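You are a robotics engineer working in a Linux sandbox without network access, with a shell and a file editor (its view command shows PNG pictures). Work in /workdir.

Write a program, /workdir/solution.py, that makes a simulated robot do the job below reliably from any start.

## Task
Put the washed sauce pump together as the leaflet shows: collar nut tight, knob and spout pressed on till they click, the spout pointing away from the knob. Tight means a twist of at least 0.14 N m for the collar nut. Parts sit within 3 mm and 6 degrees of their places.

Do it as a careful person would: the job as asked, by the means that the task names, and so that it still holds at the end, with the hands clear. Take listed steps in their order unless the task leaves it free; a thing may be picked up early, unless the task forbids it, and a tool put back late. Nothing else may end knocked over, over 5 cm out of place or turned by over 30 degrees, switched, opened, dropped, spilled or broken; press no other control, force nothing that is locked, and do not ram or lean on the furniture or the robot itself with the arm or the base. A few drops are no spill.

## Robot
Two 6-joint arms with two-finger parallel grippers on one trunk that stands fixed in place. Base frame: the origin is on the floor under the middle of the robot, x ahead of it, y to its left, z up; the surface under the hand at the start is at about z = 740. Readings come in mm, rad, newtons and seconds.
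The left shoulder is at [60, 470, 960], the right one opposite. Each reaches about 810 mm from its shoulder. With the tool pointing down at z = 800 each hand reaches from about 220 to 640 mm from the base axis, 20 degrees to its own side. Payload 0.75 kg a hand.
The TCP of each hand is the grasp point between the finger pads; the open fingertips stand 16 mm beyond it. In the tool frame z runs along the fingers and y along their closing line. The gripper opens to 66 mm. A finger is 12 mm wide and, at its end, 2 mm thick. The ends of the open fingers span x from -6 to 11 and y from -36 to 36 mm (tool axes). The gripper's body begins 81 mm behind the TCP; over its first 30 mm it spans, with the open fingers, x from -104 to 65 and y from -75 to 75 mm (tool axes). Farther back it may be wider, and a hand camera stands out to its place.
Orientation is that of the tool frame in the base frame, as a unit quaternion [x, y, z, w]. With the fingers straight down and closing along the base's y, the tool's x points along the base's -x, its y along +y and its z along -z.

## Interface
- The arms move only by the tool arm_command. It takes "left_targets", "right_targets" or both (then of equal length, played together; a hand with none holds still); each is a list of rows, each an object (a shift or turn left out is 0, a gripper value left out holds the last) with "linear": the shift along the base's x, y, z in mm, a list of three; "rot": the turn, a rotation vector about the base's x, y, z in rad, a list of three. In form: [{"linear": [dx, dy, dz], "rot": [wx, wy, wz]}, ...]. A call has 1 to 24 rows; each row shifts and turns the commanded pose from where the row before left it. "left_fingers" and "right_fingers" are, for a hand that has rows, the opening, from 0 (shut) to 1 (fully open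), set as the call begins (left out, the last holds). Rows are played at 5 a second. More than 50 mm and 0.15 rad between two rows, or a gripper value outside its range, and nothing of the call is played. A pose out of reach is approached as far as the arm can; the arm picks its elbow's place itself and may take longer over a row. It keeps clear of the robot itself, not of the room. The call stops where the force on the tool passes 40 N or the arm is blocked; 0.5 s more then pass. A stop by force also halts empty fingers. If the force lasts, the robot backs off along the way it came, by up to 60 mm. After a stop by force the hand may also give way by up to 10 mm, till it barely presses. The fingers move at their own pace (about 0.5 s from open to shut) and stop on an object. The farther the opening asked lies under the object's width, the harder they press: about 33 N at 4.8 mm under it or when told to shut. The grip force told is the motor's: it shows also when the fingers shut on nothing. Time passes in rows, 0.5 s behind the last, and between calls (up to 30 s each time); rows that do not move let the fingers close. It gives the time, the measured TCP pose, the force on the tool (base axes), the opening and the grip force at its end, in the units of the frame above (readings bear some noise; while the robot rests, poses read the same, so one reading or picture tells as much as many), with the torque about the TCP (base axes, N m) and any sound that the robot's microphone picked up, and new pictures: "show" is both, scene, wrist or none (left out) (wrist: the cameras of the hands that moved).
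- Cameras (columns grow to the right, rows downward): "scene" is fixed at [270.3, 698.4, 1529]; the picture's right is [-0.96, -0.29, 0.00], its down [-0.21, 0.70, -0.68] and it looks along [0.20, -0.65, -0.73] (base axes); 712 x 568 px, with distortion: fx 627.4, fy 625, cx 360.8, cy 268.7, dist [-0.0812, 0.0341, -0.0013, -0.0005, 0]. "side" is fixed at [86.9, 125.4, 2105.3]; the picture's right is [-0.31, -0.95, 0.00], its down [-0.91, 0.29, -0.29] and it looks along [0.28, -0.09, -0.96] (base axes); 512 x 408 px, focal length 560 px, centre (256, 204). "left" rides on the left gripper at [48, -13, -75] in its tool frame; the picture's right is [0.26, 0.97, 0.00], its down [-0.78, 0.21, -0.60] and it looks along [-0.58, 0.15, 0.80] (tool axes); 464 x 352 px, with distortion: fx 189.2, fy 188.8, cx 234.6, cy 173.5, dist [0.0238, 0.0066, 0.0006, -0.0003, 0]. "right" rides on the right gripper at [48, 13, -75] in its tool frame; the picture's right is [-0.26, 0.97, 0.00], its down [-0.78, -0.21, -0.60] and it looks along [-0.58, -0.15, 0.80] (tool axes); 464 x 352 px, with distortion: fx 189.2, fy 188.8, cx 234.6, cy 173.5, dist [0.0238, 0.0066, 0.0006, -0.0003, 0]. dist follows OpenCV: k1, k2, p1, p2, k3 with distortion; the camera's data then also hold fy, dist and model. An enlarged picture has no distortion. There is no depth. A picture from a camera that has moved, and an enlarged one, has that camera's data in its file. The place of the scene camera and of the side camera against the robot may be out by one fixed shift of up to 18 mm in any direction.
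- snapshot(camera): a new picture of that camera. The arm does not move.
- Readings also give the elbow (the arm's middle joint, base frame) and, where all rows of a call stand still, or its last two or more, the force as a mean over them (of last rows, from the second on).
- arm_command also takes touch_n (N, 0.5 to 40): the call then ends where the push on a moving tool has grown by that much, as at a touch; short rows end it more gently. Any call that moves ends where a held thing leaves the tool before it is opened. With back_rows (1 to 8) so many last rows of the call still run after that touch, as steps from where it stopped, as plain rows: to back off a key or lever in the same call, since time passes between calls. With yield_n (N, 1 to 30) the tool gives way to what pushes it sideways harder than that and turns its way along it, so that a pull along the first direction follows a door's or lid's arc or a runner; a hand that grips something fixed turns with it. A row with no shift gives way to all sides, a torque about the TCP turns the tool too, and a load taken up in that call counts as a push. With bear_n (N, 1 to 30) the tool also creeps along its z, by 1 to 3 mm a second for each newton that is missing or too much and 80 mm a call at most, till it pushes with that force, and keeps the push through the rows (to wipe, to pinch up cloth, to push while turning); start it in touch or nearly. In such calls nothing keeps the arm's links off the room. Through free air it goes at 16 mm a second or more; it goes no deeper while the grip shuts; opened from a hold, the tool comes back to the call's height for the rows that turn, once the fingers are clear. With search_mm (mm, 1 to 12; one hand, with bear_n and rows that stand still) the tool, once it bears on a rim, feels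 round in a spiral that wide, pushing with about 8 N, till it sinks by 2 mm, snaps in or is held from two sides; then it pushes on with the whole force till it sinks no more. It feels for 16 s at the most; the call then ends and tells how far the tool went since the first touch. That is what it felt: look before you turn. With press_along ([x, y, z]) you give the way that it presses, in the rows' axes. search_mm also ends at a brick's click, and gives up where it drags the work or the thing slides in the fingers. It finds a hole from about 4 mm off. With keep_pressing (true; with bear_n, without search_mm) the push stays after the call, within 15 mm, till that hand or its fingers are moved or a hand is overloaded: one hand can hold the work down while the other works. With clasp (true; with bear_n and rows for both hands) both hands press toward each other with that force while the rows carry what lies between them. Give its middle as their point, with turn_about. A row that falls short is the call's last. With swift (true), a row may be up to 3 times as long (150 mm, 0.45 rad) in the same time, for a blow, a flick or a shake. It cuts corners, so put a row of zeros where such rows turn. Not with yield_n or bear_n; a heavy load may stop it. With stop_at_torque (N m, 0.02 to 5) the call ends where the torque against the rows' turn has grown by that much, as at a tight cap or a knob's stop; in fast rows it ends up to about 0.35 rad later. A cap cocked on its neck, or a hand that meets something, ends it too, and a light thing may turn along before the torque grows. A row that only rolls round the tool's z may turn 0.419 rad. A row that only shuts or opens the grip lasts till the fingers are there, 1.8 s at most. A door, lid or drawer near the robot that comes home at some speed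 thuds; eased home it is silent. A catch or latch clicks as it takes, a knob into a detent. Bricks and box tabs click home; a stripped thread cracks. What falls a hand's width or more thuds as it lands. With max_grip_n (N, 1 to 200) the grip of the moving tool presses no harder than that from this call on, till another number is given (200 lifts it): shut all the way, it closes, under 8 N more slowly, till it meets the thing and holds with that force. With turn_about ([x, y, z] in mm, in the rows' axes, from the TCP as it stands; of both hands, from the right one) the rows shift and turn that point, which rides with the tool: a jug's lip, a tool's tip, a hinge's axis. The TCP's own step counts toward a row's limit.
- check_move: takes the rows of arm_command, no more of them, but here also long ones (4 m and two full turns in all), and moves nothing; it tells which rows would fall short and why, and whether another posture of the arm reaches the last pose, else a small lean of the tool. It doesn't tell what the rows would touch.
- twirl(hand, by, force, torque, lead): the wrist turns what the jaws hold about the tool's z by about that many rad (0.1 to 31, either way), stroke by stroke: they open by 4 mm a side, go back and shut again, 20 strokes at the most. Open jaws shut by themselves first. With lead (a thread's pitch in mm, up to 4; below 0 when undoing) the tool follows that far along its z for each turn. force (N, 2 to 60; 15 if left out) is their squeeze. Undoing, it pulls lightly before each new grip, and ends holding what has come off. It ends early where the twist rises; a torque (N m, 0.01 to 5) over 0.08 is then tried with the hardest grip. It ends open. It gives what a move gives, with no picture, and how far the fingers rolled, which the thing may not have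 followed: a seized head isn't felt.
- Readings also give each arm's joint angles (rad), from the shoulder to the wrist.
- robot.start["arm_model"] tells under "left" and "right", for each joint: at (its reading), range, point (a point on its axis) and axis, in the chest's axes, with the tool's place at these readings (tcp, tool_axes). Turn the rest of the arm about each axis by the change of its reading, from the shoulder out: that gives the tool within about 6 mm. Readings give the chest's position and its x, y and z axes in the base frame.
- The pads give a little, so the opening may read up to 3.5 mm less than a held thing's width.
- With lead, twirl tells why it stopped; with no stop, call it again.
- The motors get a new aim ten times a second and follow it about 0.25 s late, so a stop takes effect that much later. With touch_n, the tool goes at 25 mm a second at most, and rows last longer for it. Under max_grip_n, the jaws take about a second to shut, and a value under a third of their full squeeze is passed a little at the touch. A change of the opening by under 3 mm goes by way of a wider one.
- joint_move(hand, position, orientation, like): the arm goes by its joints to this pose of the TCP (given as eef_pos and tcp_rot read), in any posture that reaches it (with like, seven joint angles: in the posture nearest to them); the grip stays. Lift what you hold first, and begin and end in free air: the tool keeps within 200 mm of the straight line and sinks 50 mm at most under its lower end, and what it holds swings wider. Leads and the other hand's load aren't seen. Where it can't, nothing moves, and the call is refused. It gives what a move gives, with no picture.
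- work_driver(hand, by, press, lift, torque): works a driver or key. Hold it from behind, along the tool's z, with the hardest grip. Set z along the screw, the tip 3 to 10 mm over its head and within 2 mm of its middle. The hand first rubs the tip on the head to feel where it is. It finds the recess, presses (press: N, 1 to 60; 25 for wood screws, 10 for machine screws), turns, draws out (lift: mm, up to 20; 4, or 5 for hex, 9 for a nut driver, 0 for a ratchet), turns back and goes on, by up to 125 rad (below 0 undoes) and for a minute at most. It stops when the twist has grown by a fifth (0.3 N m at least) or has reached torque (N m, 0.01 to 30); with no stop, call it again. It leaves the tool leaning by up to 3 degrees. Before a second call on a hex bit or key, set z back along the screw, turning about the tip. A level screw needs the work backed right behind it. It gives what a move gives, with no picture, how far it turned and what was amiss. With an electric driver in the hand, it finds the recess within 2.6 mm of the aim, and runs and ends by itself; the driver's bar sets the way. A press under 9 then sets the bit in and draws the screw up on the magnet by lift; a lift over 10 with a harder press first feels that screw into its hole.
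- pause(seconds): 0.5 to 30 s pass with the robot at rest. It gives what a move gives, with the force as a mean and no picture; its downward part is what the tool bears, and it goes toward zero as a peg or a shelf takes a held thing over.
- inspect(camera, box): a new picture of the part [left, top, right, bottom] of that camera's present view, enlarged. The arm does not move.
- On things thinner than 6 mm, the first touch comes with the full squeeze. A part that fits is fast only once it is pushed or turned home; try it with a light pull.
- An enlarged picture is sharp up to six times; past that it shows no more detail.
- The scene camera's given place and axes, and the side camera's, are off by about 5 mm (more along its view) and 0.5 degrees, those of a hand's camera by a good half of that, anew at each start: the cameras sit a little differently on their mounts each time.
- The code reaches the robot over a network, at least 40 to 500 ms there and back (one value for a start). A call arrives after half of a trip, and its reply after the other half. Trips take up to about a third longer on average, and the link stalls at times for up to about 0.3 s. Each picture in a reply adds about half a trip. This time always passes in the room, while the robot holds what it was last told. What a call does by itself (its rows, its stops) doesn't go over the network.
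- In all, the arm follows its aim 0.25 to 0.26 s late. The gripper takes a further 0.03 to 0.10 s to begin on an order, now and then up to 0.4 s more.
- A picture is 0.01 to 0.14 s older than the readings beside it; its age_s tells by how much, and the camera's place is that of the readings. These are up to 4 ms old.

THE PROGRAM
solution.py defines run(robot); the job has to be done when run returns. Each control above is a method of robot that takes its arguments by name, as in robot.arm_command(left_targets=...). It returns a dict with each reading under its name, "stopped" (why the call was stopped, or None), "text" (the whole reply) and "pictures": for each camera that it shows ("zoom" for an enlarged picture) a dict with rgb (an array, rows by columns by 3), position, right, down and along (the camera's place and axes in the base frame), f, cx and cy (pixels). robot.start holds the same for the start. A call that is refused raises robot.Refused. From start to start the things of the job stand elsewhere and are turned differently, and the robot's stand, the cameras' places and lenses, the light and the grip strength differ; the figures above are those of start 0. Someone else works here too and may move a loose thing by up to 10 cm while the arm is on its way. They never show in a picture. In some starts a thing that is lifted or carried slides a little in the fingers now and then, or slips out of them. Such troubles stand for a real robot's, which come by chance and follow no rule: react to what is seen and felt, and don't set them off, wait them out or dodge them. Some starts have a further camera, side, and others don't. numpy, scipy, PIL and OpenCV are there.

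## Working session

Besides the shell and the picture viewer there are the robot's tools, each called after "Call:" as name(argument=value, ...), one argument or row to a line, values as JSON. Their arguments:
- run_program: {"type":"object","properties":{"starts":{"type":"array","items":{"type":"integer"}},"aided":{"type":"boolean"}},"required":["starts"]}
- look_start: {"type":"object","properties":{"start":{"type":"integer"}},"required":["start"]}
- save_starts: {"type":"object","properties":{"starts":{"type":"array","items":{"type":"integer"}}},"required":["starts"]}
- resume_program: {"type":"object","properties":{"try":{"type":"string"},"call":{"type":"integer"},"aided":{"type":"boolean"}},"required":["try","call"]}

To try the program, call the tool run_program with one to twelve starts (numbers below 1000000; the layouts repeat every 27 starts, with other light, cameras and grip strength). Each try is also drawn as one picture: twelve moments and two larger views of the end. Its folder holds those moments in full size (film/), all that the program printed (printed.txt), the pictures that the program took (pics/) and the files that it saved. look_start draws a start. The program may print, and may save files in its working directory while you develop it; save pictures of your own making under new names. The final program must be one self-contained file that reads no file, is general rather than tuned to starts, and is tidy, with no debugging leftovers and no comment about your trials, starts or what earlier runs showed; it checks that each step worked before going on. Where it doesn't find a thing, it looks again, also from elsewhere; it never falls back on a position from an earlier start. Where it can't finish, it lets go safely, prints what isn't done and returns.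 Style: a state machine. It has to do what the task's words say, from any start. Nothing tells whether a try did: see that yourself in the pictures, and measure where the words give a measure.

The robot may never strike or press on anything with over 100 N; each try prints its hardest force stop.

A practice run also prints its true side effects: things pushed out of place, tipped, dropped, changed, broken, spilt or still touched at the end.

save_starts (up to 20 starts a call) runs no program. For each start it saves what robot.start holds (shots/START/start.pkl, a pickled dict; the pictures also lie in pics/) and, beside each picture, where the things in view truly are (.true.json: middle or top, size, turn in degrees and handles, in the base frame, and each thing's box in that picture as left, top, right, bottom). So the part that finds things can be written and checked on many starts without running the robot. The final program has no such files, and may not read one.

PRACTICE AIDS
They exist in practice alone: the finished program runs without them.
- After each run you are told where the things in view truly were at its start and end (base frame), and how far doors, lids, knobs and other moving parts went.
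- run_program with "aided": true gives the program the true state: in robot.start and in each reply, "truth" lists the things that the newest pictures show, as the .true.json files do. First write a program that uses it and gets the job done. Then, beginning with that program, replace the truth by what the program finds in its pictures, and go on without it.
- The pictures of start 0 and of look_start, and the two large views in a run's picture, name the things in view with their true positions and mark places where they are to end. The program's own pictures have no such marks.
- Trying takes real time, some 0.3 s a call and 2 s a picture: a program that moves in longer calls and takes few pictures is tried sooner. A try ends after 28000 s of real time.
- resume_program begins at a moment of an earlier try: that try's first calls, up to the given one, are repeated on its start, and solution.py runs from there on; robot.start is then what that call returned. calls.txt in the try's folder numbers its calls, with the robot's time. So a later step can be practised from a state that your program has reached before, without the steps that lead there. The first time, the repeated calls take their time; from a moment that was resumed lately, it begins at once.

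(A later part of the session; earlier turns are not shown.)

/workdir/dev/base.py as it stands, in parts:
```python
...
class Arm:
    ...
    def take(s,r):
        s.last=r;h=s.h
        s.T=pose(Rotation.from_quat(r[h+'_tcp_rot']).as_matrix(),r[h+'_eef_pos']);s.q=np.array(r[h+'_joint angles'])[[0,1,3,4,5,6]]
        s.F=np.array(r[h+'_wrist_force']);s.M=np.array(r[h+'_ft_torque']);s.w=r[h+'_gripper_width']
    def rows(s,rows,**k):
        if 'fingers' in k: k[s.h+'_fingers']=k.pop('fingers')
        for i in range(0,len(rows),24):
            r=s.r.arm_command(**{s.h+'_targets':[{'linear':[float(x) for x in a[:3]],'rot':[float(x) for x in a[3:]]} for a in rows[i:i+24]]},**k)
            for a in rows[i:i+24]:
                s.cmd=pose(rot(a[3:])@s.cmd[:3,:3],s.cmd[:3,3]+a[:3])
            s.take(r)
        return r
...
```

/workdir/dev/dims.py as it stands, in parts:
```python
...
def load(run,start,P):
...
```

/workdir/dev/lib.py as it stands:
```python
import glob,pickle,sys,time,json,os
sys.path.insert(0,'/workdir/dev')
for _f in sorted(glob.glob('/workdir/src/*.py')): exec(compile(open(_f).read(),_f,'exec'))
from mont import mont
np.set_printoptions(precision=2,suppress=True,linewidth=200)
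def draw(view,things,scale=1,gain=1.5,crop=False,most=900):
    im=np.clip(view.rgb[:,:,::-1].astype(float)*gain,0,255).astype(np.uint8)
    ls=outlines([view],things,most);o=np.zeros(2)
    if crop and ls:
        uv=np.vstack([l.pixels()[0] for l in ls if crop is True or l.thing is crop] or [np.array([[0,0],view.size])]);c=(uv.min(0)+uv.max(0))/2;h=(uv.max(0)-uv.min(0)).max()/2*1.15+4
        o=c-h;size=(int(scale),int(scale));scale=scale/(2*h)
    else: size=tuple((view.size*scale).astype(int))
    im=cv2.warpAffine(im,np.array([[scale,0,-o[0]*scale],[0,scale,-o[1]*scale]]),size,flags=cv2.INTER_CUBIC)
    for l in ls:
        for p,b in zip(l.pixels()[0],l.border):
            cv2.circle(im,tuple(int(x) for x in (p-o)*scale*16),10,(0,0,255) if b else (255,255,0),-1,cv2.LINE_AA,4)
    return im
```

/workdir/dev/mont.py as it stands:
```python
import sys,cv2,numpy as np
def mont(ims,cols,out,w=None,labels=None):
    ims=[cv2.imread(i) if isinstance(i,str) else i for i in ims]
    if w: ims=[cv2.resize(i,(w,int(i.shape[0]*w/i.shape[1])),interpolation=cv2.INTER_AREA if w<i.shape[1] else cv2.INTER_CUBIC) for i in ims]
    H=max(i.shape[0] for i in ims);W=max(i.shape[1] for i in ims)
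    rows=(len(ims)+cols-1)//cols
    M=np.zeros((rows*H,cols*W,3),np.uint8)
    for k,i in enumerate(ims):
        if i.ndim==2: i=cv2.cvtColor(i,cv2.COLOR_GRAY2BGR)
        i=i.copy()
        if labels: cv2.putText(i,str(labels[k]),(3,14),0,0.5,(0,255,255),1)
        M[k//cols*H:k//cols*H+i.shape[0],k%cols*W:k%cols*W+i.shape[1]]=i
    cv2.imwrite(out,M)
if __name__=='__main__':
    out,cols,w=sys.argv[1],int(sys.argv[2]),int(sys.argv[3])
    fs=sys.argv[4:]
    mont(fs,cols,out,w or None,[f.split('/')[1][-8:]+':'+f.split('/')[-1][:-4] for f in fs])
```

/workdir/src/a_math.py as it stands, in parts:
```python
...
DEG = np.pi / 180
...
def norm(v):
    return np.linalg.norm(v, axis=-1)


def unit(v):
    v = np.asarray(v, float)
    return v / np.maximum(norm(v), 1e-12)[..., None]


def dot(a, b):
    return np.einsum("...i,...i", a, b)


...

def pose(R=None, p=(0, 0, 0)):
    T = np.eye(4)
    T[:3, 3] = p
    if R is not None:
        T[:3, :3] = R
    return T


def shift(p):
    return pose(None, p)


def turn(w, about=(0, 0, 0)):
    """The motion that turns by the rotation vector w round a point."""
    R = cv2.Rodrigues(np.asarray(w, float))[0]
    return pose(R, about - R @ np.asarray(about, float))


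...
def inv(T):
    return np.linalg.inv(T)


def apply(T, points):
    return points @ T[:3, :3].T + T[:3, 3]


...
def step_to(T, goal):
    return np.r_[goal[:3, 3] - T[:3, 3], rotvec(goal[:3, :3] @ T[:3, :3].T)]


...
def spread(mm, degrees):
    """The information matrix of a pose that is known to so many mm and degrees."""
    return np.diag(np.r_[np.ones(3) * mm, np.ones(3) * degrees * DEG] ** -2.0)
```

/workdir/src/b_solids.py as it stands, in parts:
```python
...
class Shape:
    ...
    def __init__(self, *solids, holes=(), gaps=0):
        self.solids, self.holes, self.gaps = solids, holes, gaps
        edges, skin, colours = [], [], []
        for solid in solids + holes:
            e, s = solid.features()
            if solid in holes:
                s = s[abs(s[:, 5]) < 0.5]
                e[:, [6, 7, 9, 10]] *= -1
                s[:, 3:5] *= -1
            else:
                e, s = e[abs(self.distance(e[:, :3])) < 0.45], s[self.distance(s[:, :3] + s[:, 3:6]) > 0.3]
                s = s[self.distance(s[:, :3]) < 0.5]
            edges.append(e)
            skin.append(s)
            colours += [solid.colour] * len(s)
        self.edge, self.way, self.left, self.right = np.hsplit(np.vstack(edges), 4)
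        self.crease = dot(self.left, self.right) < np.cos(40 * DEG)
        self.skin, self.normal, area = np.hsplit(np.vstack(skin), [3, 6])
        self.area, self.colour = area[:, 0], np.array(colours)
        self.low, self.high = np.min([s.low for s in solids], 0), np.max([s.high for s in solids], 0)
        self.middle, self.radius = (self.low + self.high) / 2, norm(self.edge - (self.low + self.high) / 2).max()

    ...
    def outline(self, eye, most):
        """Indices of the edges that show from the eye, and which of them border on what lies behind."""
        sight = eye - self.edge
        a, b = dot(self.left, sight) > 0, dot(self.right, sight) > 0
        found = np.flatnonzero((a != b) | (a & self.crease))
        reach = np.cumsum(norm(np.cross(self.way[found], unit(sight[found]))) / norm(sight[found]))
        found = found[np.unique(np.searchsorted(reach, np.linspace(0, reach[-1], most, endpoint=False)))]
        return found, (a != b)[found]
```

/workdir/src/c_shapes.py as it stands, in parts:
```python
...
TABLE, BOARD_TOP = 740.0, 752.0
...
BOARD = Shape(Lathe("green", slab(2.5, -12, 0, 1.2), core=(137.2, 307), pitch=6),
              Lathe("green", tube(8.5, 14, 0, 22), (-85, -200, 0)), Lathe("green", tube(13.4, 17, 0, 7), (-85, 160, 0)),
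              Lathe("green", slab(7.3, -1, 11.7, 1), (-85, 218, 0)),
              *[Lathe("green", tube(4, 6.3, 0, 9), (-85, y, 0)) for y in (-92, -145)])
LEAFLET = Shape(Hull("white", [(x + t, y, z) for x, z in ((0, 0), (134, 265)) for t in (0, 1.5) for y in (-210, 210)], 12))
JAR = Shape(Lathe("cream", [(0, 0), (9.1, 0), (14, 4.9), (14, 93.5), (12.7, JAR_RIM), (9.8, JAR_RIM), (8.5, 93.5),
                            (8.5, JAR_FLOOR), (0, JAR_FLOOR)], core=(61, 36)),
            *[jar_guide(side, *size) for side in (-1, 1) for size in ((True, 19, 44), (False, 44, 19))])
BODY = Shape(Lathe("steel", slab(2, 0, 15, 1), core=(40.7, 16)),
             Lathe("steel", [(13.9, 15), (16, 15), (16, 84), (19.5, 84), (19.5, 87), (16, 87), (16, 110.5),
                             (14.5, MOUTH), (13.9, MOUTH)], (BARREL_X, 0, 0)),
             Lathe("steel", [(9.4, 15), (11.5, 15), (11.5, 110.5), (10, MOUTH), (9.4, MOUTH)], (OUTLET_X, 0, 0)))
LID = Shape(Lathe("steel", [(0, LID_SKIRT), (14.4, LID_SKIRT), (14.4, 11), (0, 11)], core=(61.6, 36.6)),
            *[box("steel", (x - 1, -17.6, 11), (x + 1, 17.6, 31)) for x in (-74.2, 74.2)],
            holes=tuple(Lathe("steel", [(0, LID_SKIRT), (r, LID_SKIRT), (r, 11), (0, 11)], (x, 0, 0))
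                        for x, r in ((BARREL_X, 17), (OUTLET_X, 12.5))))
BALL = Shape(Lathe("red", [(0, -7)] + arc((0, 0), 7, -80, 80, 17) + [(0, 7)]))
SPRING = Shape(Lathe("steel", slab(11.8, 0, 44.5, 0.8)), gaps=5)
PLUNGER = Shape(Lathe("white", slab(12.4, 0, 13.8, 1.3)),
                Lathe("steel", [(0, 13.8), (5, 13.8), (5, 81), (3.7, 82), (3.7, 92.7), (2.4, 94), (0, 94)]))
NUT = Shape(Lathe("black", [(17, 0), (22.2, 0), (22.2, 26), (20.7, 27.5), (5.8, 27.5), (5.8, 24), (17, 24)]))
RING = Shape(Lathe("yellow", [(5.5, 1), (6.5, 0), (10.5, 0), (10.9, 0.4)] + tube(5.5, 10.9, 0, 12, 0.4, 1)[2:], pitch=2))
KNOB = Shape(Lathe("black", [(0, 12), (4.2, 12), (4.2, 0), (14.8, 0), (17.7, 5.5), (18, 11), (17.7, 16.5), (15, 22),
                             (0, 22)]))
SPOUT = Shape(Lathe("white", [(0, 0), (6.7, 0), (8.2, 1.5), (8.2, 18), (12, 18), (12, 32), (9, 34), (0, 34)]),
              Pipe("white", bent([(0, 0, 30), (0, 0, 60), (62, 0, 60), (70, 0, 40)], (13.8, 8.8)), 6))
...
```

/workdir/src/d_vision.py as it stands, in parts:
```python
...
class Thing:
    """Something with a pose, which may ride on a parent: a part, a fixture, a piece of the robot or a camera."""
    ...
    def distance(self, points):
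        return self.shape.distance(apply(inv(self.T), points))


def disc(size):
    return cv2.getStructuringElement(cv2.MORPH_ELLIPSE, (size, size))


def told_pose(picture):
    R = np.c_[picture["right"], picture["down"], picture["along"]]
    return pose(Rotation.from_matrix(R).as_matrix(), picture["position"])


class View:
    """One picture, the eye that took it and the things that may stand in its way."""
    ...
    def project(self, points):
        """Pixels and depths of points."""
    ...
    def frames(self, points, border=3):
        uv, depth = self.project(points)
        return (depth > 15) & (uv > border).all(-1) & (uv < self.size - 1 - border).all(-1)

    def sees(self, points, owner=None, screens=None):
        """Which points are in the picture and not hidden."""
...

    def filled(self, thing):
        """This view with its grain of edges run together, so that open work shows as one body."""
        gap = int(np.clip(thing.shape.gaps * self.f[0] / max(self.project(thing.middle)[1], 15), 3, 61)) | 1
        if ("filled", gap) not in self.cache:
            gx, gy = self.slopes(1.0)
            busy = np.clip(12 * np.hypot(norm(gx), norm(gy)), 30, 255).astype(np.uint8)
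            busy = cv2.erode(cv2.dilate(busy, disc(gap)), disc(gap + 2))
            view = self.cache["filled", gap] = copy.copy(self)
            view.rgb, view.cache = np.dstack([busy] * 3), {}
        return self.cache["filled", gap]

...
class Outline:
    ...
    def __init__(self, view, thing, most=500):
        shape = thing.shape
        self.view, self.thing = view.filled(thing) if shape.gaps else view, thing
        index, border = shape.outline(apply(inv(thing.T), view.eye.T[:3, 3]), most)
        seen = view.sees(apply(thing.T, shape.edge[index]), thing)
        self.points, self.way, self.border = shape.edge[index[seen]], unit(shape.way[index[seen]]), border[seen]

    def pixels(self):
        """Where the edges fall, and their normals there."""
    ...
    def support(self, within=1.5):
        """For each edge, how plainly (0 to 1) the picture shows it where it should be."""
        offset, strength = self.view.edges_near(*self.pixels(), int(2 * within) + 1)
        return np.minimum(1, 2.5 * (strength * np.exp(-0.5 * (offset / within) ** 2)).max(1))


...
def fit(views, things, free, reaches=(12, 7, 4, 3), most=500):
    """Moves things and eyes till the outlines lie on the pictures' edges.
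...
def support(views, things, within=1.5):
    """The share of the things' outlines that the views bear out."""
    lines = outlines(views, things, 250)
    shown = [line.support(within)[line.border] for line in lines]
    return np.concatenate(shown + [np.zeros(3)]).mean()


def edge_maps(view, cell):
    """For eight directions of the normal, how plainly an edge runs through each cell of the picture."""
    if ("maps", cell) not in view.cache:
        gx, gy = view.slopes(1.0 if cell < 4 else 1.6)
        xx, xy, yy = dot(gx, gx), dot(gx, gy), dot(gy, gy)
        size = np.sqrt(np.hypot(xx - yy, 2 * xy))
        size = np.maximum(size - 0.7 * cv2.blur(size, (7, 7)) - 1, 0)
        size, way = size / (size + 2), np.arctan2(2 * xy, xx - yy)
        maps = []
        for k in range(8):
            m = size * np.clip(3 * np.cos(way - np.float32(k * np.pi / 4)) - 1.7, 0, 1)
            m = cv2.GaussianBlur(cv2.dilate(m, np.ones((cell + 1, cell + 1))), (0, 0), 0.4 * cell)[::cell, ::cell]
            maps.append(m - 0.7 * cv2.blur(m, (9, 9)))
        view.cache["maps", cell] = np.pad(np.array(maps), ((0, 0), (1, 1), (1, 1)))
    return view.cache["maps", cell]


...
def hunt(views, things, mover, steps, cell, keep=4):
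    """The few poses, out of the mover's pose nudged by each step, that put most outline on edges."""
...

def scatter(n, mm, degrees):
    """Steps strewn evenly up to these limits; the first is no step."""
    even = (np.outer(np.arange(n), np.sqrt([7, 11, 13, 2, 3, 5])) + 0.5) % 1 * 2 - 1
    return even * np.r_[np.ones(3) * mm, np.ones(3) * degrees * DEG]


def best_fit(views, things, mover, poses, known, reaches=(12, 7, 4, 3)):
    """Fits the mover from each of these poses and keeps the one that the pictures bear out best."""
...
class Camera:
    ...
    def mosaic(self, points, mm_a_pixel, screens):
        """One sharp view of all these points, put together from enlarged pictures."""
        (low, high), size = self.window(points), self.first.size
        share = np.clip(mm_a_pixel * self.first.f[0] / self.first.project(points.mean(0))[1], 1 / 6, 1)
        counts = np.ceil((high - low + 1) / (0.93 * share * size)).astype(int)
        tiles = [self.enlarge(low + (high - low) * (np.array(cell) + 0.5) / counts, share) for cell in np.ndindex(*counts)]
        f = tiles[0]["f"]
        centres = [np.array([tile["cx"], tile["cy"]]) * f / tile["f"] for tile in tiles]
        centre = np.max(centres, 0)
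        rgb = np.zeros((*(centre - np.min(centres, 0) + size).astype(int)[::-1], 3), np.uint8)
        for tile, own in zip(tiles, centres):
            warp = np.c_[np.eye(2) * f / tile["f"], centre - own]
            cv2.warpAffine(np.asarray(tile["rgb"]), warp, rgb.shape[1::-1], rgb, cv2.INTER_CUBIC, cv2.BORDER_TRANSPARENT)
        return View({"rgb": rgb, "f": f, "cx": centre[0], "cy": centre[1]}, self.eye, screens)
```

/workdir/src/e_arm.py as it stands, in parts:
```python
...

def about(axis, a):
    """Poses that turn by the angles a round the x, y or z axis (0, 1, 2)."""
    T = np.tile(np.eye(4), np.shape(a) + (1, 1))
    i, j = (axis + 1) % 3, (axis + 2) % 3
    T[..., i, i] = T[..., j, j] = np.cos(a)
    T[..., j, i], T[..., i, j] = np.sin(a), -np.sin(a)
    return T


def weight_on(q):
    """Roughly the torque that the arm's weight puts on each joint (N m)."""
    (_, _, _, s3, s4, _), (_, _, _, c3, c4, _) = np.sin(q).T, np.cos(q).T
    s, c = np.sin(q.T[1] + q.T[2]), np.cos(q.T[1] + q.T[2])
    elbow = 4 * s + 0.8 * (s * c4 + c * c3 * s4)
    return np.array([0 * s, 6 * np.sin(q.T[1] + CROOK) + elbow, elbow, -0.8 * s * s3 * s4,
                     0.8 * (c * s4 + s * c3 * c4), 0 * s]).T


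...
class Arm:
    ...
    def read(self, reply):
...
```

View /workdir/v/a.png

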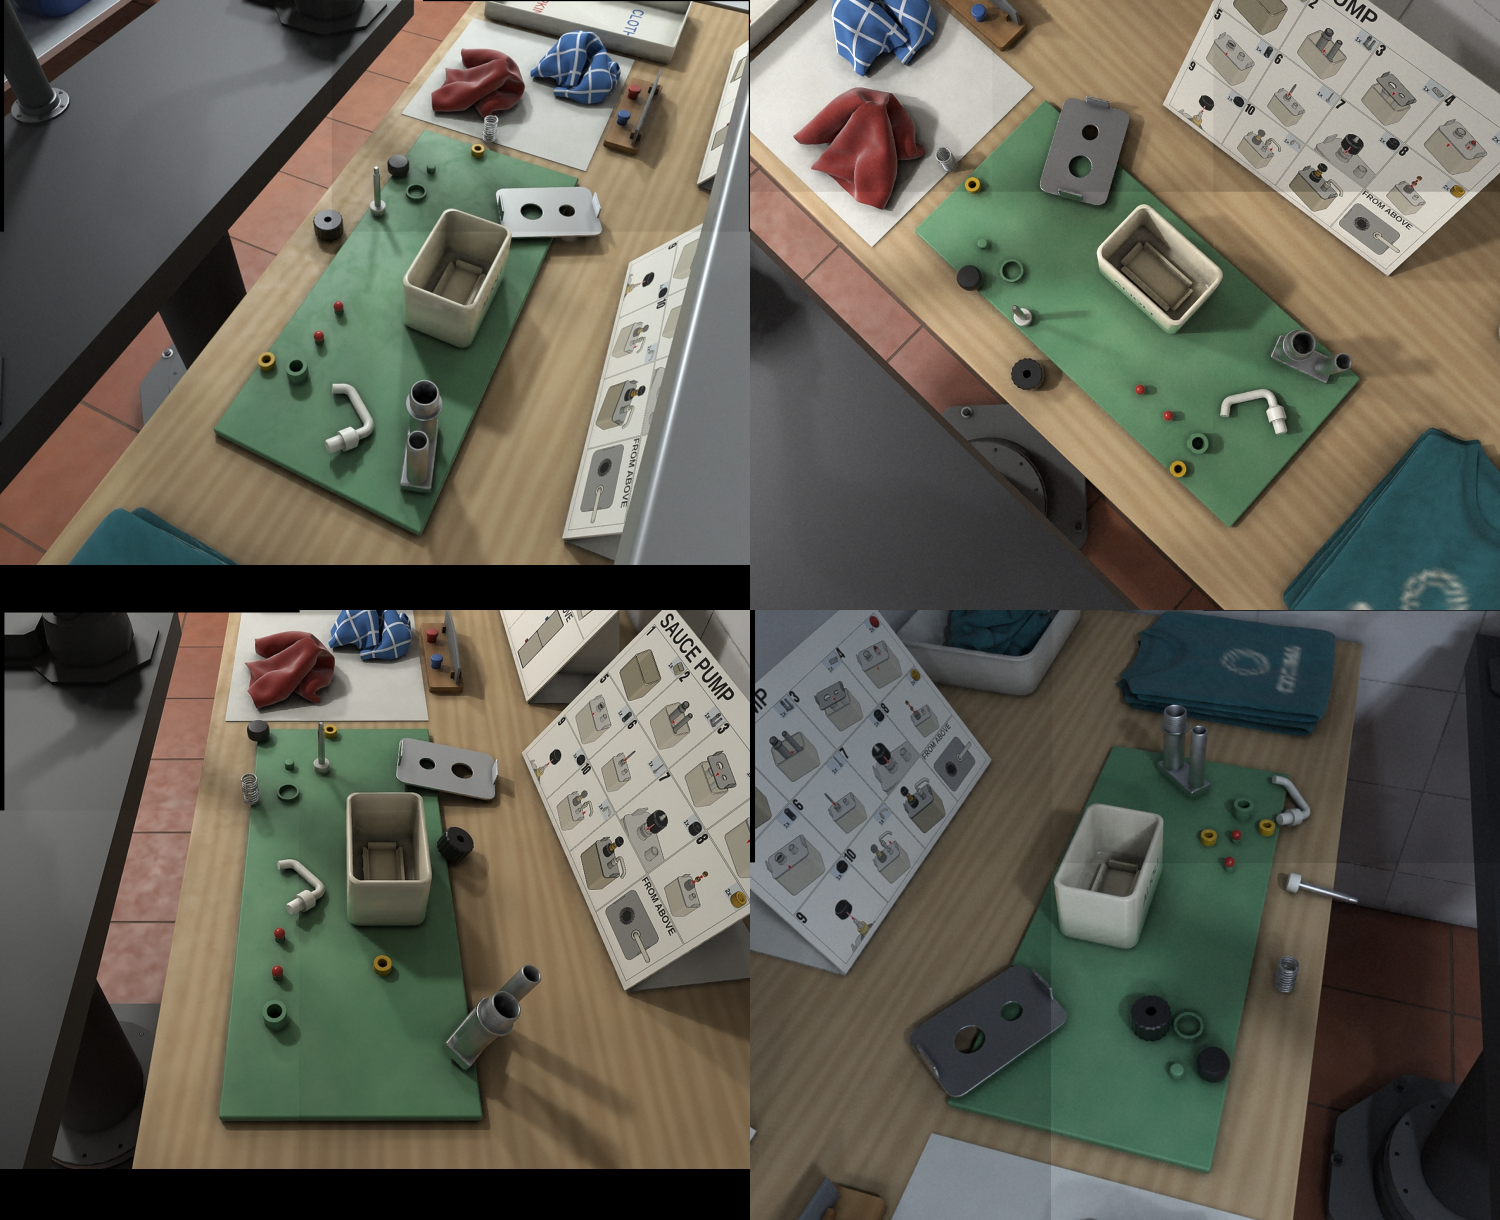

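```bash
cd /workdir && python3 - <<'E'
s=open('src/d_vision.py').read()
a=s.index("        rgb = np.zeros((*(centre");b=s.index("        return View({")
s=s[:a]+'''        total = np.zeros((*(centre - np.min(centres, 0) + size).astype(int)[::-1], 4), np.float32)
        fade = np.float32(np.outer(np.hanning(size[1]), np.hanning(size[0])) + 1e-4)[..., None]
        for tile, own in zip(tiles, centres):
            total += cv2.warpAffine(np.dstack([tile["rgb"] * fade, fade]), np.c_[np.eye(2) * f / tile["f"], centre - own],
                                    total.shape[1::-1], borderMode=cv2.BORDER_REPLICATE)
        rgb = (total[..., :3] / total[..., 3:]).astype(np.uint8)
'''+s[b:]
open('src/d_vision.py','w').write(s)
s=open('src/a_math.py').read()
s+='''

def spread_at(T, frame, mm, degrees):
    """The same, with the mm and degrees taken along and round the axes of another frame."""
    A = np.kron(np.eye(2), frame[:3, :3].T)
    A[:3, 3:] = np.cross(frame[:3, 3] - T[:3, 3], frame[:3, :3].T)
    return A.T @ spread(mm, degrees) @ A


def about(axis, a):
    """Poses that turn by the angles a round the x, y or z axis (0, 1, 2)."""
    T = np.tile(np.eye(4), np.shape(a) + (1, 1))
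    i, j = (axis + 1) % 3, (axis + 2) % 3
    T[..., i, i] = T[..., j, j] = np.cos(a)
    T[..., j, i], T[..., i, j] = np.sin(a), -np.sin(a)
    return T


def round_z(n, degrees=360):
    return about(2, np.arange(n) * degrees * DEG / n)


def heading(v):
    return np.arctan2(v[..., 1], v[..., 0])


def grid(*axes):
    return np.stack(np.meshgrid(*axes, indexing="ij"), -1).reshape(-1, len(axes)).astype(float)


def thinned(rows, most):
    """At most so many of the rows, picked evenly but not at a steady stride."""
    return rows if len(rows) <= most else rows[np.sort((np.arange(most) * 0.618034 % 1 * len(rows)).astype(int))]
'''
open('src/a_math.py','w').write(s)
s=open('src/e_arm.py').read()
s=s[:s.index("def about(")]+s[s.index("def weight_on"):]
open('src/e_arm.py','w').write(s)
E
cat > src/g_scene.py <<'E'
# ---------------------------------------------------------------- finding things

FLAT = (50, 50, 0.3), (0.3, 0.3, 30)


def board_in(view):
    """The board's pose as one fixed view has it, or None."""
    r, g, b = cv2.blur(view.rgb, (5, 5)).transpose(2, 0, 1).astype(np.float32) + 3
    green = np.float32((g > 1.2 * r) & (g > 1.13 * b))
    board, best = Thing(BOARD), 0.35
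    cells = grid(np.arange(-400, 400, 4), np.arange(-700, 700, 4), [0]).reshape(200, 350, 3)
    for T in shift((500, 0, BOARD_TOP)) @ about(2, np.arange(-30, 31, 2) * DEG):
        seen = cv2.remap(green, view.project(apply(T, cells))[0].astype(np.float32), None, cv2.INTER_LINEAR)
        share = cv2.blur(cv2.blur(seen, (155, 71), borderType=cv2.BORDER_CONSTANT), (5, 5))
        if share.max() > best:
            best, board.T = share.max(), T @ shift(cells.reshape(-1, 3)[share.argmax()])
    if board.T is None:
        return None
    poses = hunt([view], [board], board, scatter(1500, (12, 12, 18), (0, 0, 2)), 3)
    return board.T if best_fit([view], [board], board, poses, spread(15, (0.7, 0.7, 3))) > 0.3 else None
E
cat > dev/off.py <<'E'
from lib import *
def truth(s):
    th={}
    for f in glob.glob(f'/workdir/shots/{s%27}/pics/*.true.json')+glob.glob(f'/workdir/shots/{s}/pics/*.true.json'):
        for t in json.load(open(f))['things']: th[t['name'],tuple(t['centre'])]=t
    return list(th.values())
def surveyed(s,cams=('scene','side')):
    d=pickle.load(open(glob.glob(f'/workdir/runs/008_start{s}/data.pkl')[0],'rb'));S=d['start']
    return S,[View(d['D'][c],Thing(None,told_pose(S['pictures'][c]))) for c in cams]
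E
cat > /tmp/t.py <<'E'
import sys,time; sys.path.insert(0,'/workdir/dev')
from off import *
C={}
for s in(0,4,5,9,10,12,14,15):
    S,V=surveyed(s);th=[]
    for t in truth(s):
        n=t['name'].split()[-1].upper()
        if n=='BOARD': B=shift(t['centre'][:2]+[752]);th.append(Thing(BOARD,B));th[-1].n=n
        elif n in globals() and n!='LEAFLET' and t['tilt']<2:
            th.append(Thing(globals()[n],shift(t['centre'][:2]+[t['foot_top_z'][0]+7*(n=='BALL')])@about(2,t['yaw']*DEG)));th[-1].n=n
    for v in V:
        t0=time.time();T=board_in(v);print(s,step_to(B,T)*[1,1,1,57,57,57],round(time.time()-t0,1),end=' ');v.eye.T=B@inv(T)@v.eye.T;v.screens=th;print(support([v],th[:-1]).round(2))
        def col(p): uv=v.project(p)[0].round().astype(int);return np.log(cv2.blur(v.rgb,(3,3))[uv[:,1],uv[:,0]]+6.)@np.array([[1/3,1,0],[1/3,-1,-1],[1/3,0,1]])
        o={}
        for t in th:
            p=apply(t.T,t.shape.skin);w=dot(t.shape.normal@t.T[:3,:3].T,unit(v.eye.T[:3,3]-p));m=(w>.45);m[m]=v.sees(p[m],t)
            for c in set(t.shape.colour): o[t.n+' '+c]=thinned(col(p[m&(t.shape.colour==c)]),100)
        o['wood']=col(apply(B,grid([-185,170],np.linspace(-300,300,40),[-12])));o['mat']=col(apply(B,grid(np.linspace(-150,80,30),[345],[-12])))
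        ref=np.median(o['BOARD green'],0);C.setdefault('ref',[]).append(ref[None])
        for k in o: C.setdefault(k,[]).append(o[k]-ref+[0,-.42,-.33])
for k in C: print(k,np.percentile(np.vstack(C[k]),[5,25,50,75,95],axis=0).T.round(2).tolist())
E
python3 /tmp/t.py
```

```text
0 [12.71  8.62 25.01  0.35 -0.75  0.67] 1.3 0.81
0 [ 2.31  4.83  7.86 -0.1   0.81  0.2 ] 1.7 0.9
4 [ 6.01 10.52 11.29  0.35 -0.36 -0.38] 0.8 0.91
4 [ 6.74  9.84  4.66  0.03  0.39 -0.23] 1.8 0.93
5 [-1.33 -5.25  0.89 -0.53  0.01  0.21] 0.7 0.85
5 [  0.52 -11.55   8.72  -0.37  -0.14  -0.02] 1.6 0.89
9 [ 0.19 -8.35  8.52 -0.44 -0.02  0.12] 0.9 0.9
9 [ 2.83 -5.8  18.43 -0.11 -0.05 -0.12] 0.8 0.9
10 [ 6.64  9.91 10.81 -0.04 -0.24 -0.25] 1.0 0.9
10 [-1.46 14.23 17.56  0.03  0.2   0.27] 0.8 0.93
12 [-3.51 -3.19 10.41 -0.06 -0.18  0.  ] 0.6 0.9
12 [-11.45   1.76  11.4    0.09   0.22  -0.27] 0.8 0.95
14 [-2.35  3.46 -0.43 -0.87 -0.79  0.73] 0.7 0.66Traceback (most recent call last):
  File "/tmp/t.py", line 18, in <module>
    o['wood']=col(apply(B,grid([-185,170],np.linspace(-300,300,40),[-12])));o['mat']=col(apply(B,grid(np.linspace(-150,80,30),[345],[-12])))
              ~~~^^^^^^^^^^^^^^^^^^^^^^^^^^^^^^^^^^^^^^^^^^^^^^^^^^^^^^^^^^
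  File "/tmp/t.py", line 13, in col
    def col(p): uv=v.project(p)[0].round().astype(int);return np.log(cv2.blur(v.rgb,(3,3))[uv[:,1],uv[:,0]]+6.)@np.array([[1/3,1,0],[1/3,-1,-1],[1/3,0,1]])
                                                                     ~~~~~~~~~~~~~~~~~~~~~^^^^^^^^^^^^^^^^^
IndexError: index 938 is out of bounds for axis 0 with size 933
```

```bash
cd /workdir && sed -i 's/def col(p): uv=/def col(p): p=p[v.frames(p)];uv=/' /tmp/t.py && python3 /tmp/t.py | tail -19
```

```text
12 [-11.45   1.76  11.4    0.09   0.22  -0.27] 0.8 0.95
14 [-2.35  3.46 -0.43 -0.87 -0.79  0.73] 0.6 0.66
14 [ 3.19  6.24  7.01 -0.24  0.01 -0.08] 0.8 0.93
15 [10.45  5.13 10.37  0.01 -0.5  -0.02] 0.5 0.92
15 [-2.16 11.27 16.62 -0.7   1.09  0.08] 0.9 0.9
ref [[4.17, 4.27, 4.38, 4.65, 4.7], [-0.41, -0.37, -0.33, -0.3, -0.27], [-0.32, -0.29, -0.26, -0.23, -0.22]]
BODY steel [[-0.96, -0.28, -0.07, 0.08, 0.33], [-0.36, -0.18, -0.12, -0.09, -0.05], [-0.29, -0.16, -0.1, -0.06, -0.02]]
LID steel [[-0.14, -0.05, 0.06, 0.23, 0.57], [-0.17, -0.09, -0.08, -0.07, -0.05], [-0.12, -0.07, -0.05, -0.04, -0.03]]
BALL red [[-0.71, -0.47, -0.34, -0.23, 0.14], [0.32, 0.6, 0.82, 0.94, 1.02], [-0.29, -0.23, -0.19, -0.16, -0.11]]
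SPRING steel [[-1.05, -0.36, -0.05, 0.17, 0.53], [-0.29, -0.14, -0.1, -0.06, 0.07], [-0.3, -0.16, -0.11, -0.07, -0.04]]
PLUNGER white [[-0.34, 0.17, 0.49, 0.63, 0.81], [-0.25, -0.13, -0.08, -0.07, -0.05], [-0.26, -0.14, -0.1, -0.09, -0.07]]
PLUNGER steel [[-0.39, -0.2, -0.02, 0.13, 0.32], [-0.4, -0.23, -0.11, -0.05, 0.03], [-0.33, -0.25, -0.18, -0.09, -0.06]]
RING yellow [[-1.0, -0.19, 0.03, 0.15, 0.29], [-0.0, 0.1, 0.13, 0.15, 0.19], [-1.44, -1.21, -1.11, -0.99, -0.73]]
JAR cream [[-0.77, -0.34, -0.04, 0.55, 0.75], [-0.13, -0.06, -0.03, -0.01, 0.02], [-0.3, -0.26, -0.21, -0.17, -0.15]]
BOARD green [[-0.53, -0.14, -0.0, 0.12, 0.27], [-0.47, -0.44, -0.42, -0.4, -0.3], [-0.37, -0.34, -0.33, -0.32, -0.29]]
wood [[-0.33, 0.07, 0.26, 0.38, 0.54], [-0.09, 0.01, 0.07, 0.09, 0.11], [-0.36, -0.33, -0.31, -0.3, -0.05]]
mat [[0.23, 0.6, 0.67, 0.74, 0.81], [-0.16, -0.1, -0.08, -0.07, -0.06], [-0.14, -0.09, -0.08, -0.08, -0.07]]
NUT black [[-1.38, -0.86, -0.8, -0.63, 0.26], [-0.18, -0.13, -0.09, -0.07, -0.03], [-0.27, -0.09, -0.06, -0.04, -0.02]]
KNOB black [[-1.25, -0.86, -0.68, -0.22, 0.15], [-0.22, -0.14, -0.09, -0.07, -0.01], [-0.26, -0.12, -0.07, -0.03, -0.01]]
```

```bash
cd /workdir && wc -l src/*.py && ls dev runs | tr '\n' ' ' && python3 -c "
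import sys; sys.path.insert(0,'dev')
from lib import *
print('ok')"
```

```text
  115 src/a_math.py
  200 src/b_solids.py
   71 src/c_shapes.py
  304 src/d_vision.py
  207 src/e_arm.py
   20 src/g_scene.py
  917 total
dev: __pycache__ base.py build.py dims.py lib.py mont.py off.py t_id.py t_id2.py t_survey.py  runs: 002_start0 003_start0 005_start2 006_start2 006_start32 007_start2 008_start0 008_start10 008_start12 008_start14 008_start15 008_start4 008_start5 008_start9 009_start0 010_start0 ok
```

```bash
cd /workdir && python3 - <<'E'
s=open('src/a_math.py').read()
s=s.replace('''def pose(R=None''','''def ramp(value, zero, one):
    return np.clip((value - zero) / (one - zero), 0, 1)


def pose(R=None''',1)
s=s.replace('''    return points @ T[:3, :3].T + T[:3, 3]''','''    return points @ T[..., :3, :3].swapaxes(-1, -2) + (T[:3, 3] if T.ndim == 2 else T[:, None, :3, 3])''')
open('src/a_math.py','w').write(s)
s=open('src/d_vision.py').read()
s=s.replace('''    def filled(self, thing):''','''    def looks(self, colour):
        """How much (0 to 1) each pixel has a colour. The green board gives the measure of light and cast."""
        if "tones" not in self.cache:
            tones = np.log(cv2.blur(self.rgb, (3, 3)) + np.float32(6))
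            tones = tones @ np.float32([[1 / 3, 1, 0], [1 / 3, -1, -1], [1 / 3, 0, 1]])
            some = tones[::5, ::5].reshape(-1, 3)
            green = some[(some[:, 1] < -0.2) & (some[:, 1] > -0.6) & (some[:, 2] < -0.14)]
            measure = np.median(green, 0) + (0, 0.34, 0.26) if len(green) > len(some) / 30 else (4.4, 0, 0)
            self.cache["tones"] = (tones - np.float32(measure)).transpose(2, 0, 1)
        if colour not in self.cache:
            light, red, blue = self.cache["tones"]
            if colour == "yellow":
                much = ramp(blue, -0.45, -0.7) * ramp(red, -0.15, 0)
            elif colour == "red":
                much = ramp(red, 0.35, 0.55) * ramp(blue, -0.6, -0.4)
            elif colour == "cream":
                much = ramp(np.hypot(red - 0.04, blue + 0.11), 0.17, 0.08)
            else:
                bare = np.minimum(np.hypot(red + 0.34, blue + 0.26), np.hypot(red - 0.15, blue + 0.24))
                tint = np.hypot(red + 0.02, blue + 0.01)
                grey = ramp(bare - tint / 2, -0.07, 0.06) * ramp(tint, 0.4, 0.3)
                much = {"bare": ramp(bare, 0.16, 0.09), "steel": grey, "black": grey * ramp(light, 0.25, -0.45),
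                        "white": grey * ramp(light, -0.4, 0.2)}[colour]
            self.cache[colour] = much
        return self.cache[colour]

    def colour_at(self, colour, points):
        column, row = np.clip(np.rint(self.project(points)[0]), 0, self.size - 1).astype(int).T
        return self.looks(colour)[row, column]

    def filled(self, thing):''')
s=s.replace('''        self.points, self.way, self.border = shape.edge[index[seen]], unit(shape.way[index[seen]]), border[seen]
''','''        self.points, self.way, self.border = shape.edge[index[seen]], unit(shape.way[index[seen]]), border[seen]
        self.share = seen.mean()
''')
s=s.replace('''def edge_maps(view, cell):''','''def evidence(views, thing):
    """How well (0 to 1) outline and colours bear out that the thing is there, and how much of it should show."""
    total = shown = 0
    for view in views:
        index = thing.shape.front(apply(inv(thing.T), view.eye.T[:3, 3]), 80)
        points = apply(thing.T, thing.shape.skin[index])
        seen, colours = view.sees(points, thing), thing.shape.colour[index]
        if seen.sum() > 4:
            coloured = sum(view.colour_at(c, points[seen & (colours == c)]).sum() for c in set(colours)) / seen.sum()
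            within = max(1.3, 0.4 * view.f[0] / view.project(thing.middle)[1])
            total += seen.mean() * support([view], [thing], min(within, 4)) * ramp(coloured, 0.1, 0.7)
            shown += seen.mean()
    return total / (shown + 0.1), shown


def edge_maps(view, cell):''')
s=s.replace('''def scatter(n, mm''','''def likely_poses(view, shape, rests, spots, keep):
    """The few ways for a shape to rest on one of the spots that suit the view's edges and colours best."""
    eye, colours = view.eye.T[:3, 3], sorted(set(shape.colour))
    scale = view.f[0] / np.median(view.project(spots)[1])
    cell = max(2, round(2.2 * scale))
    tinted = [np.pad(cv2.blur(view.looks(c), (cell, cell))[::cell, ::cell], 1) for c in colours]
    outlined = view.filled(Thing(shape, shift(spots.mean(0)))) if shape.gaps else view
    maps = np.vstack([edge_maps(outlined, cell), tinted])
    strides = np.array([1, maps.shape[2]])
    index = (view.project(spots)[0] / cell + 1.5).astype(int) @ strides
    near = cv2.dilate(cv2.blur(np.max(tinted, 0), (3, 3)), disc(int(shape.radius * scale / cell) + 5 | 1))
    spots, index = (a[near.take(index, mode="clip") > 0.5] for a in (spots, index))
    blocks, found = (spots[:, :2] // (0.12 * view.f[0] / scale)) @ (1, 100), []
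    for block in np.unique(blocks):
        here = np.flatnonzero(blocks == block)
        middle = spots[here].mean(0)
        for T in shift(middle) @ rests:
            edge, border = shape.outline(apply(inv(T), eye), 50)
            edge, skin = edge[border], shape.front(apply(inv(T), eye), 24)
            points = (shape.edge[edge], shape.edge[edge] + 0.1 * shape.way[edge], shape.skin[skin],
                      shape.edge[edge] + 5 * unit(shape.left[edge] + shape.right[edge]))
            uv = (view.project(apply(T, np.vstack(points)))[0] - view.project(middle)[0]) / cell
            rim, ahead, inside, outside = np.split(uv, np.cumsum([len(p) for p in points[:-1]]))
            layers = np.r_[np.rint(heading(ahead - rim) * 8 / np.pi + 4) % 8,
                           8 + np.searchsorted(colours, shape.colour[skin]), [8] * len(rim)]
            offsets = np.rint(np.vstack([rim, inside, outside])) @ strides + layers * maps[0].size
            weights = np.r_[[3 / len(rim)] * len(rim), [1 / len(skin)] * len(skin), [-0.6 / len(rim)] * len(rim)]
            score = maps.take(index[here, None] + offsets.astype(int), mode="clip") @ np.float32(weights)
            found += [(score[i], shift(spots[here[i]] - middle) @ T) for i in np.argsort(-score)[:40 // len(rests) + 1]]
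    best = []
    for _, T in sorted(found, key=lambda f: -f[0])[:200]:
        if len(best) < keep and all(norm(step_to(T, other) / np.repeat((15, 0.7), 3)) > 1 for other in best):
            best.append(T)
    return best


def scatter(n, mm''')
open('src/d_vision.py','w').write(s)
s=open('src/b_solids.py').read()
s+='''
    def front(self, eye, most):
        """Indices of skin points that face the eye, spread evenly over what it sees."""
        shown = np.cumsum(self.area * np.maximum(self.normal @ eye - self.skin_level, 0))
        return np.searchsorted(shown, np.sort(np.arange(1, most + 1) * 0.618034 % 1) * shown[-1])
'''
s=s.replace('''        self.low, self.high = np.min([s.low''','''        self.skin_level, self.levels = dot(self.normal, self.skin), (dot(self.left, self.edge), dot(self.right, self.edge))
        self.touch = np.vstack([thinned(self.edge[ConvexHull(self.edge).vertices], 250), thinned(self.edge, 250)])
        self.low, self.high = np.min([s.low''')
s=s.replace('''        sight = eye - self.edge
        a, b = dot(self.left, sight) > 0, dot(self.right, sight) > 0
        found = np.flatnonzero((a != b) | (a & self.crease))
        reach = np.cumsum(norm(np.cross(self.way[found], unit(sight[found]))) / norm(sight[found]))
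''','''        a, b = self.left @ eye > self.levels[0], self.right @ eye > self.levels[1]
        found = np.flatnonzero((a != b) | (a & self.crease))
        sight, way = eye - self.edge[found], self.way[found]
        reach = np.cumsum(np.sqrt(abs(dot(way, way) - dot(way, unit(sight)) ** 2)) / norm(sight))
''')
open('src/b_solids.py','w').write(s)
s=open('src/a_math.py').read()
s=s.replace("    return np.linalg.norm(v, axis=-1)","    return np.sqrt(dot(v, v))")
open('src/a_math.py','w').write(s)
E
cat > src/f_parts.py <<'E'
# ---------------------------------------------------------------- the parts


class Part(Thing):
    """A loose thing, with the ways in which it comes to rest on something flat (turns round its x, in degrees)."""

    def __init__(self, name, shape, rests, round_=True):
        super().__init__(shape)
        self.name, self.round, self.stands = name, round_, []
        for R in about(0, np.array(rests) * DEG):
            self.stands.append(shift(np.r_[-apply(R, shape.middle)[:2], -apply(R, shape.touch)[:, 2].min()]) @ R)
        self.rests = np.vstack([round_z(1 if round_ and abs(T[2, 2]) > 0.99 else 36) @ T for T in self.stands])
E
cat >> src/g_scene.py <<'E'


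class Scene:
    """What stands on the table, and how to find it. Its frame is the board's mean place in the fixed views."""

    def __init__(self, views):
        told = {view.eye: T for view in views if (T := board_in(view)) is not None}
        middle = np.mean(list(told.values()), 0)
        self.board = Thing(BOARD, shift(np.r_[middle[:2, 3], BOARD_TOP]) @ about(2, heading(middle[:, 0])))
        for eye, T in told.items():
            eye.T = self.board.T @ inv(T) @ eye.T
        self.leaflet, self.jar = Part("leaflet", LEAFLET, [0], False), Part("jar", JAR, [0], False)
        self.lid, self.body = Part("lid", LID, [0], False), Part("pump body", BODY, [0, 91, -91], False)
        self.nut, self.knob = Part("collar nut", NUT, [0, 90]), Part("knob", KNOB, [0, 90])
        self.spout, self.plunger = Part("spout", SPOUT, [103, -103], False), Part("plunger", PLUNGER, [0, 96])
        self.spring = Part("spring", SPRING, [0, 90])
        self.rings, self.balls = [Part("ring", RING, [0, 90]) for _ in "12"], [Part("ball", BALL, [0]) for _ in "12"]
        self.parts = [self.jar, self.lid, self.body, self.nut, self.knob, self.spout, self.plunger, self.spring,
                      *self.rings, *self.balls]
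        self.spots = apply(self.board.T, grid(np.arange(-210, 270, 3), np.arange(-440, 441, 3), [0]))
        self.spots[:, 2] = self.floor(self.spots)

    @property
    def things(self):
        return [thing for thing in (self.board, self.leaflet, *self.parts) if thing.local is not None]

    def floor(self, points):
        """The height of the table or the board under each point."""
        return np.where((abs(apply(inv(self.board.T), points)[..., :2]) < BOARD.high[:2]).all(-1), BOARD_TOP, TABLE)

    def drop(self, part, way, most):
        """Slides a part along a way till it rests on something, if that is within so many mm."""
        points = apply(part.T, part.shape.touch)
        under = [t for t in self.things if t is not part and t.middle[2] < part.middle[2] + 12
                 and t.distance(part.middle) < part.shape.radius + most and t in (self.board, self.lid)]
        for t in np.arange(most, -most, -0.5):
            moved = points + t * way
            if min([moved[:, 2].min() - TABLE] + [thing.distance(moved).min() for thing in under]) > -0.4:
                if t < most:
                    part.T = shift(t * way) @ part.T
                return t < most
        return False

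    def fit_loose(self, views, part, T, mm=4):
        """Fits a part that lies near this pose, level or leaning on the board's edge, and gives the evidence."""
        part.T, tries, results = T, [T], []
        views = [view for view in views if view.frames(part.middle)]
        if not views:
            return 0
        scale = max(view.f[0] / view.project(part.middle)[1] for view in views)
        edge = abs(apply(inv(self.board.T), part.middle)[:2]) - BOARD.high[:2]
        for axis in np.flatnonzero((abs(edge) < 0.9 * part.shape.radius) & (edge.max() < part.shape.radius)):
            out = self.board.T[:3, axis] * np.sign((part.middle - self.board.T[:3, 3]) @ self.board.T[:3, axis])
            tries += [turn(np.cross(Z, out) * a * DEG, part.middle) @ T for a in (8, 16, 24)]
        for part.T in tries:
            leans = part.local is not T
            main = max(views, key=lambda view: view.sees(apply(part.T, part.shape.touch[::10])).sum())
            sight = unit(part.middle - main.eye.T[:3, 3])
            self.drop(part, sight, 22)
            steps = scatter(300, (mm, mm, 0), (0, 0, 6))
            steps[:, :3] += np.cross(steps[:, 3:], part.T[:3, 3] - part.middle)
            part.T = hunt(views, [part], part, steps, max(2, round(scale)), 1)[0]
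            for depth, reaches in (3, (5, 4)), (0.7, (3, 3)):
                known = spread_at(part.T, shift(part.middle), (3, 3, depth), (4, 4, 8) if leans else (1, 1, 8))
                fit(views, [part], {part: known}, [round(r * max(1, scale / 2)) for r in reaches], 200)
                rests = self.drop(part, sight, 8)
            results.append((evidence(views, part)[0] - 0.03 * leans - 0.15 * (not rests), part.T))
        score, part.T = max(results, key=lambda r: r[0])
        others = [t for t in self.things[1:] if t is not part]
        return score - 0.5 * any(t.distance(apply(part.T, part.shape.touch)).min() < -3 for t in others)

    def find(self, views, part, near=None, within=np.inf):
        """Looks for a part on the table. Gives whether it was found; if not, it has no pose."""
        part.parent, part.local, poses = None, None, []
        spots = self.spots if near is None else self.spots[norm((self.spots - near)[:, :2]) < within]
        for view in views:
            view.screens = [t for t in view.screens if not isinstance(t, Part) and t is not self.board] + self.things
            coarse, which = np.unique((spots[:, :2] // 12) @ (1, 1000), return_index=True, return_inverse=True)[1:]
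            shown = spots[view.sees(spots[coarse] + 25 * Z)[which] & view.frames(spots)]
            if len(shown):
                poses += likely_poses(view, part.shape, part.rests, shown, 4)
        results = [(self.fit_loose(views, part, T), part.T) for T in poses]
        score, T = max(results + [(0, None)], key=lambda r: r[0])
        part.local, part.score = T if score > 0.4 else None, [round(float(r[0]), 2) for r in results]
        return part.local is not None

    def find_leaflet(self, views):
        self.leaflet.T = self.board.T @ shift((270, 0, TABLE - BOARD_TOP))
        poses = hunt(views, [self.leaflet], self.leaflet, scatter(12000, (130, 200, 0), (0, 0, 30)), 10, 8)
        if best_fit(views, [self.leaflet], self.leaflet, poses, spread(*FLAT), (20, 12, 7, 4)) < 0.4:
            self.leaflet.local = None
E
cat > /tmp/t.py <<'E'
import sys,time; sys.path.insert(0,'/workdir/dev')
from off import *
cams=sys.argv[1].split(',');ims=[]
for s in map(int,sys.argv[2:]):
    S,V=surveyed(s,cams);t0=time.time();W=Scene(V);tr=truth(s);B=shift([t for t in tr if 'board' in t['name']][0]['centre'][:2]+[752])@inv(W.board.T)
    W.find_leaflet(V);o=[f"leaf {None if W.leaflet.local is None else support(V,[W.leaflet]).round(2)}"]
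    for p in W.parts:
        t1=time.time();ok=W.find(V,p);n=p.name.split()[-1]
        if ok:
            e=min(norm(apply(B,p.middle)-t['centre']) for t in tr if t['name'].endswith(n))
        o.append(f"{n[:4]} {'%.0f'%e if ok else 'MISS'} {max(p.score+[0])}"+(f" {p.score}" if not ok or e>5 else ''))
    print(s,'%.0fs'%(time.time()-t0),' | '.join(o),flush=True)
    ims.append(draw(V[0],W.things,1,1.1))
    cv2.imwrite(f'v/s{s}.png',ims[-1])
E
export OMP_NUM_THREADS=1 OPENBLAS_NUM_THREADS=1; python3 /tmp/t.py scene,side 0 4 5 9 > /tmp/o1 2>&1 & python3 /tmp/t.py scene,side 10 12 14 15; wait; cat /tmp/o1
```

```text
10 41s leaf 0.76 | jar 1 0.87 | lid 3 0.75 | body MISS 0.23 [0.07, 0.13, 0.15, 0.13, 0.17, 0.23, 0.1, 0.14] | nut 0 0.75 | knob 1 0.75 | spou 2 0.84 | plun 0 0.63 | spri 1 0.82 | ring 0 0.84 | ring 0 0.81 | ball 0 0.91 | ball 0 0.89
12 40s leaf 0.82 | jar 0 0.87 | lid 3 0.71 | body 1 0.65 | nut 1 0.8 | knob 0 0.9 | spou 2 0.84 | plun 3 0.65 | spri 1 0.88 | ring 0 0.9 | ring 0 0.87 | ball 0 0.91 | ball 0 0.91
14 36s leaf 0.66 | jar 1 0.71 | lid 2 0.72 | body 2 0.7 | nut 1 0.82 | knob 11 0.41 [0.0, 0.3, 0.22, 0.11, -0.44, 0.28, 0.41, -0.25] | spou 1 0.82 | plun 3 0.48 | spri 2 0.52 | ring 1 0.84 | ring 1 0.71 | ball 0 0.9 | ball 1 0.9
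15 27s leaf 0.85 | jar 2 0.85 | lid 4 0.73 | body 1 0.71 | nut 1 0.59 | knob 3 0.82 | spou 4 0.81 | plun 1 0.78 | spri 0 0.71 | ring 0 0.9 | ring 1 0.85 | ball 3 0.91 | ball 3 0.85
0 40s leaf 0.89 | jar 2 0.72 | lid 4 0.65 | body 0 0.65 | nut 1 0.71 | knob 0 0.83 | spou 2 0.46 | plun 1 0.7 | spri 1 0.87 | ring 0 0.87 | ring 1 0.83 | ball 1 0.9 | ball 1 0.85
4 31s leaf 0.76 | jar 1 0.81 | lid 2 0.77 | body 1 0.78 | nut 10 0.5 [0.48, 0.5, 0.43, 0.39, 0.17, 0.23, -0.01, 0.37] | knob 2 0.82 | spou MISS 0.3 [0.3, 0.17, 0.22, 0.24, -0.24, -0.49, 0.26, -0.29] | plun 1 0.77 | spri 1 0.53 | ring 0 0.91 | ring 1 0.81 | ball 0 0.9 | ball 0 0.9
5 38s leaf 0.73 | jar 1 0.66 | lid 4 0.72 | body 1 0.71 | nut MISS 0.26 [0.25, 0.26, 0.13, 0.26, 0.1, 0.26, 0.26, 0.25] | knob 2 0.66 | spou 1 0.81 | plun 0 0.66 | spri 211 0.71 [0.17, 0.48, 0.71, 0.42, -0.37, 0.46, -0.33, 0.5] | ring 1 0.84 | ring 1 0.74 | ball 1 0.89 | ball 1 0.84
9 33s leaf 0.98 | jar 1 0.88 | lid 3 0.75 | body 1 0.73 | nut 0 0.75 | knob 0 0.71 | spou MISS 0.19 [0.05, 0.05, 0.19, 0.16, -0.4, -0.5, 0.18, 0.14] | plun 0 0.66 | spri 1 0.77 | ring 0 0.86 | ring 0 0.83 | ball 0 0.9 | ball 0 0.9
```

```bash
cd /workdir && cat > /tmp/u.py <<'E'
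import sys,time; sys.path.insert(0,'/workdir/dev')
from off import *
A=[];Bm=[];Cm=[]
for a in sys.argv[1:]:
    s,n=a.split(':');s=int(s);S,V=surveyed(s);W=Scene(V);tr=truth(s);B=shift([t for t in tr if 'board' in t['name']][0]['centre'][:2]+[752])@inv(W.board.T)
    t=[t for t in tr if t['name'].endswith(n)][0];c=apply(inv(B),np.array(t['centre']));p=getattr(W,n);print(t['size'],t['tilt'],t['foot_top_z'])
    for v,o in zip(V,(A,Bm)):
        uv,d=v.project(c);h=int(p.shape.radius*1.5*v.f[0]/d)
        o.append(cv2.resize(cv2.getRectSubPix(v.rgb[:,:,::-1].copy(),(2*h,2*h),tuple(uv)),(190,190),interpolation=cv2.INTER_CUBIC))
    Cm.append(cv2.resize(cv2.getRectSubPix((v.looks(p.shape.colour[0])*255).astype('uint8'),(2*h,2*h),tuple(uv)),(190,190)))
mont(A+Bm+Cm,len(A),'v/a.png')
E
python3 /tmp/u.py 10:body 14:knob 4:nut 5:nut 4:spout 9:spout 5:spring
```

```text
[88.0, 39.0, 112.0] 16 [740.0, 872.0]
[36.0, 36.0, 22.0] 16 [737.0, 772.0]
[45.0, 45.0, 28.0] 21 [738.0, 784.0]
[45.0, 45.0, 28.0] 0 [740.0, 767.0]
[88.0, 24.0, 68.0] 23 [713.0, 811.0]
[88.0, 24.0, 68.0] 23 [713.0, 811.0]
[24.0, 23.0, 45.0] 0 [742.0, 787.0]
```

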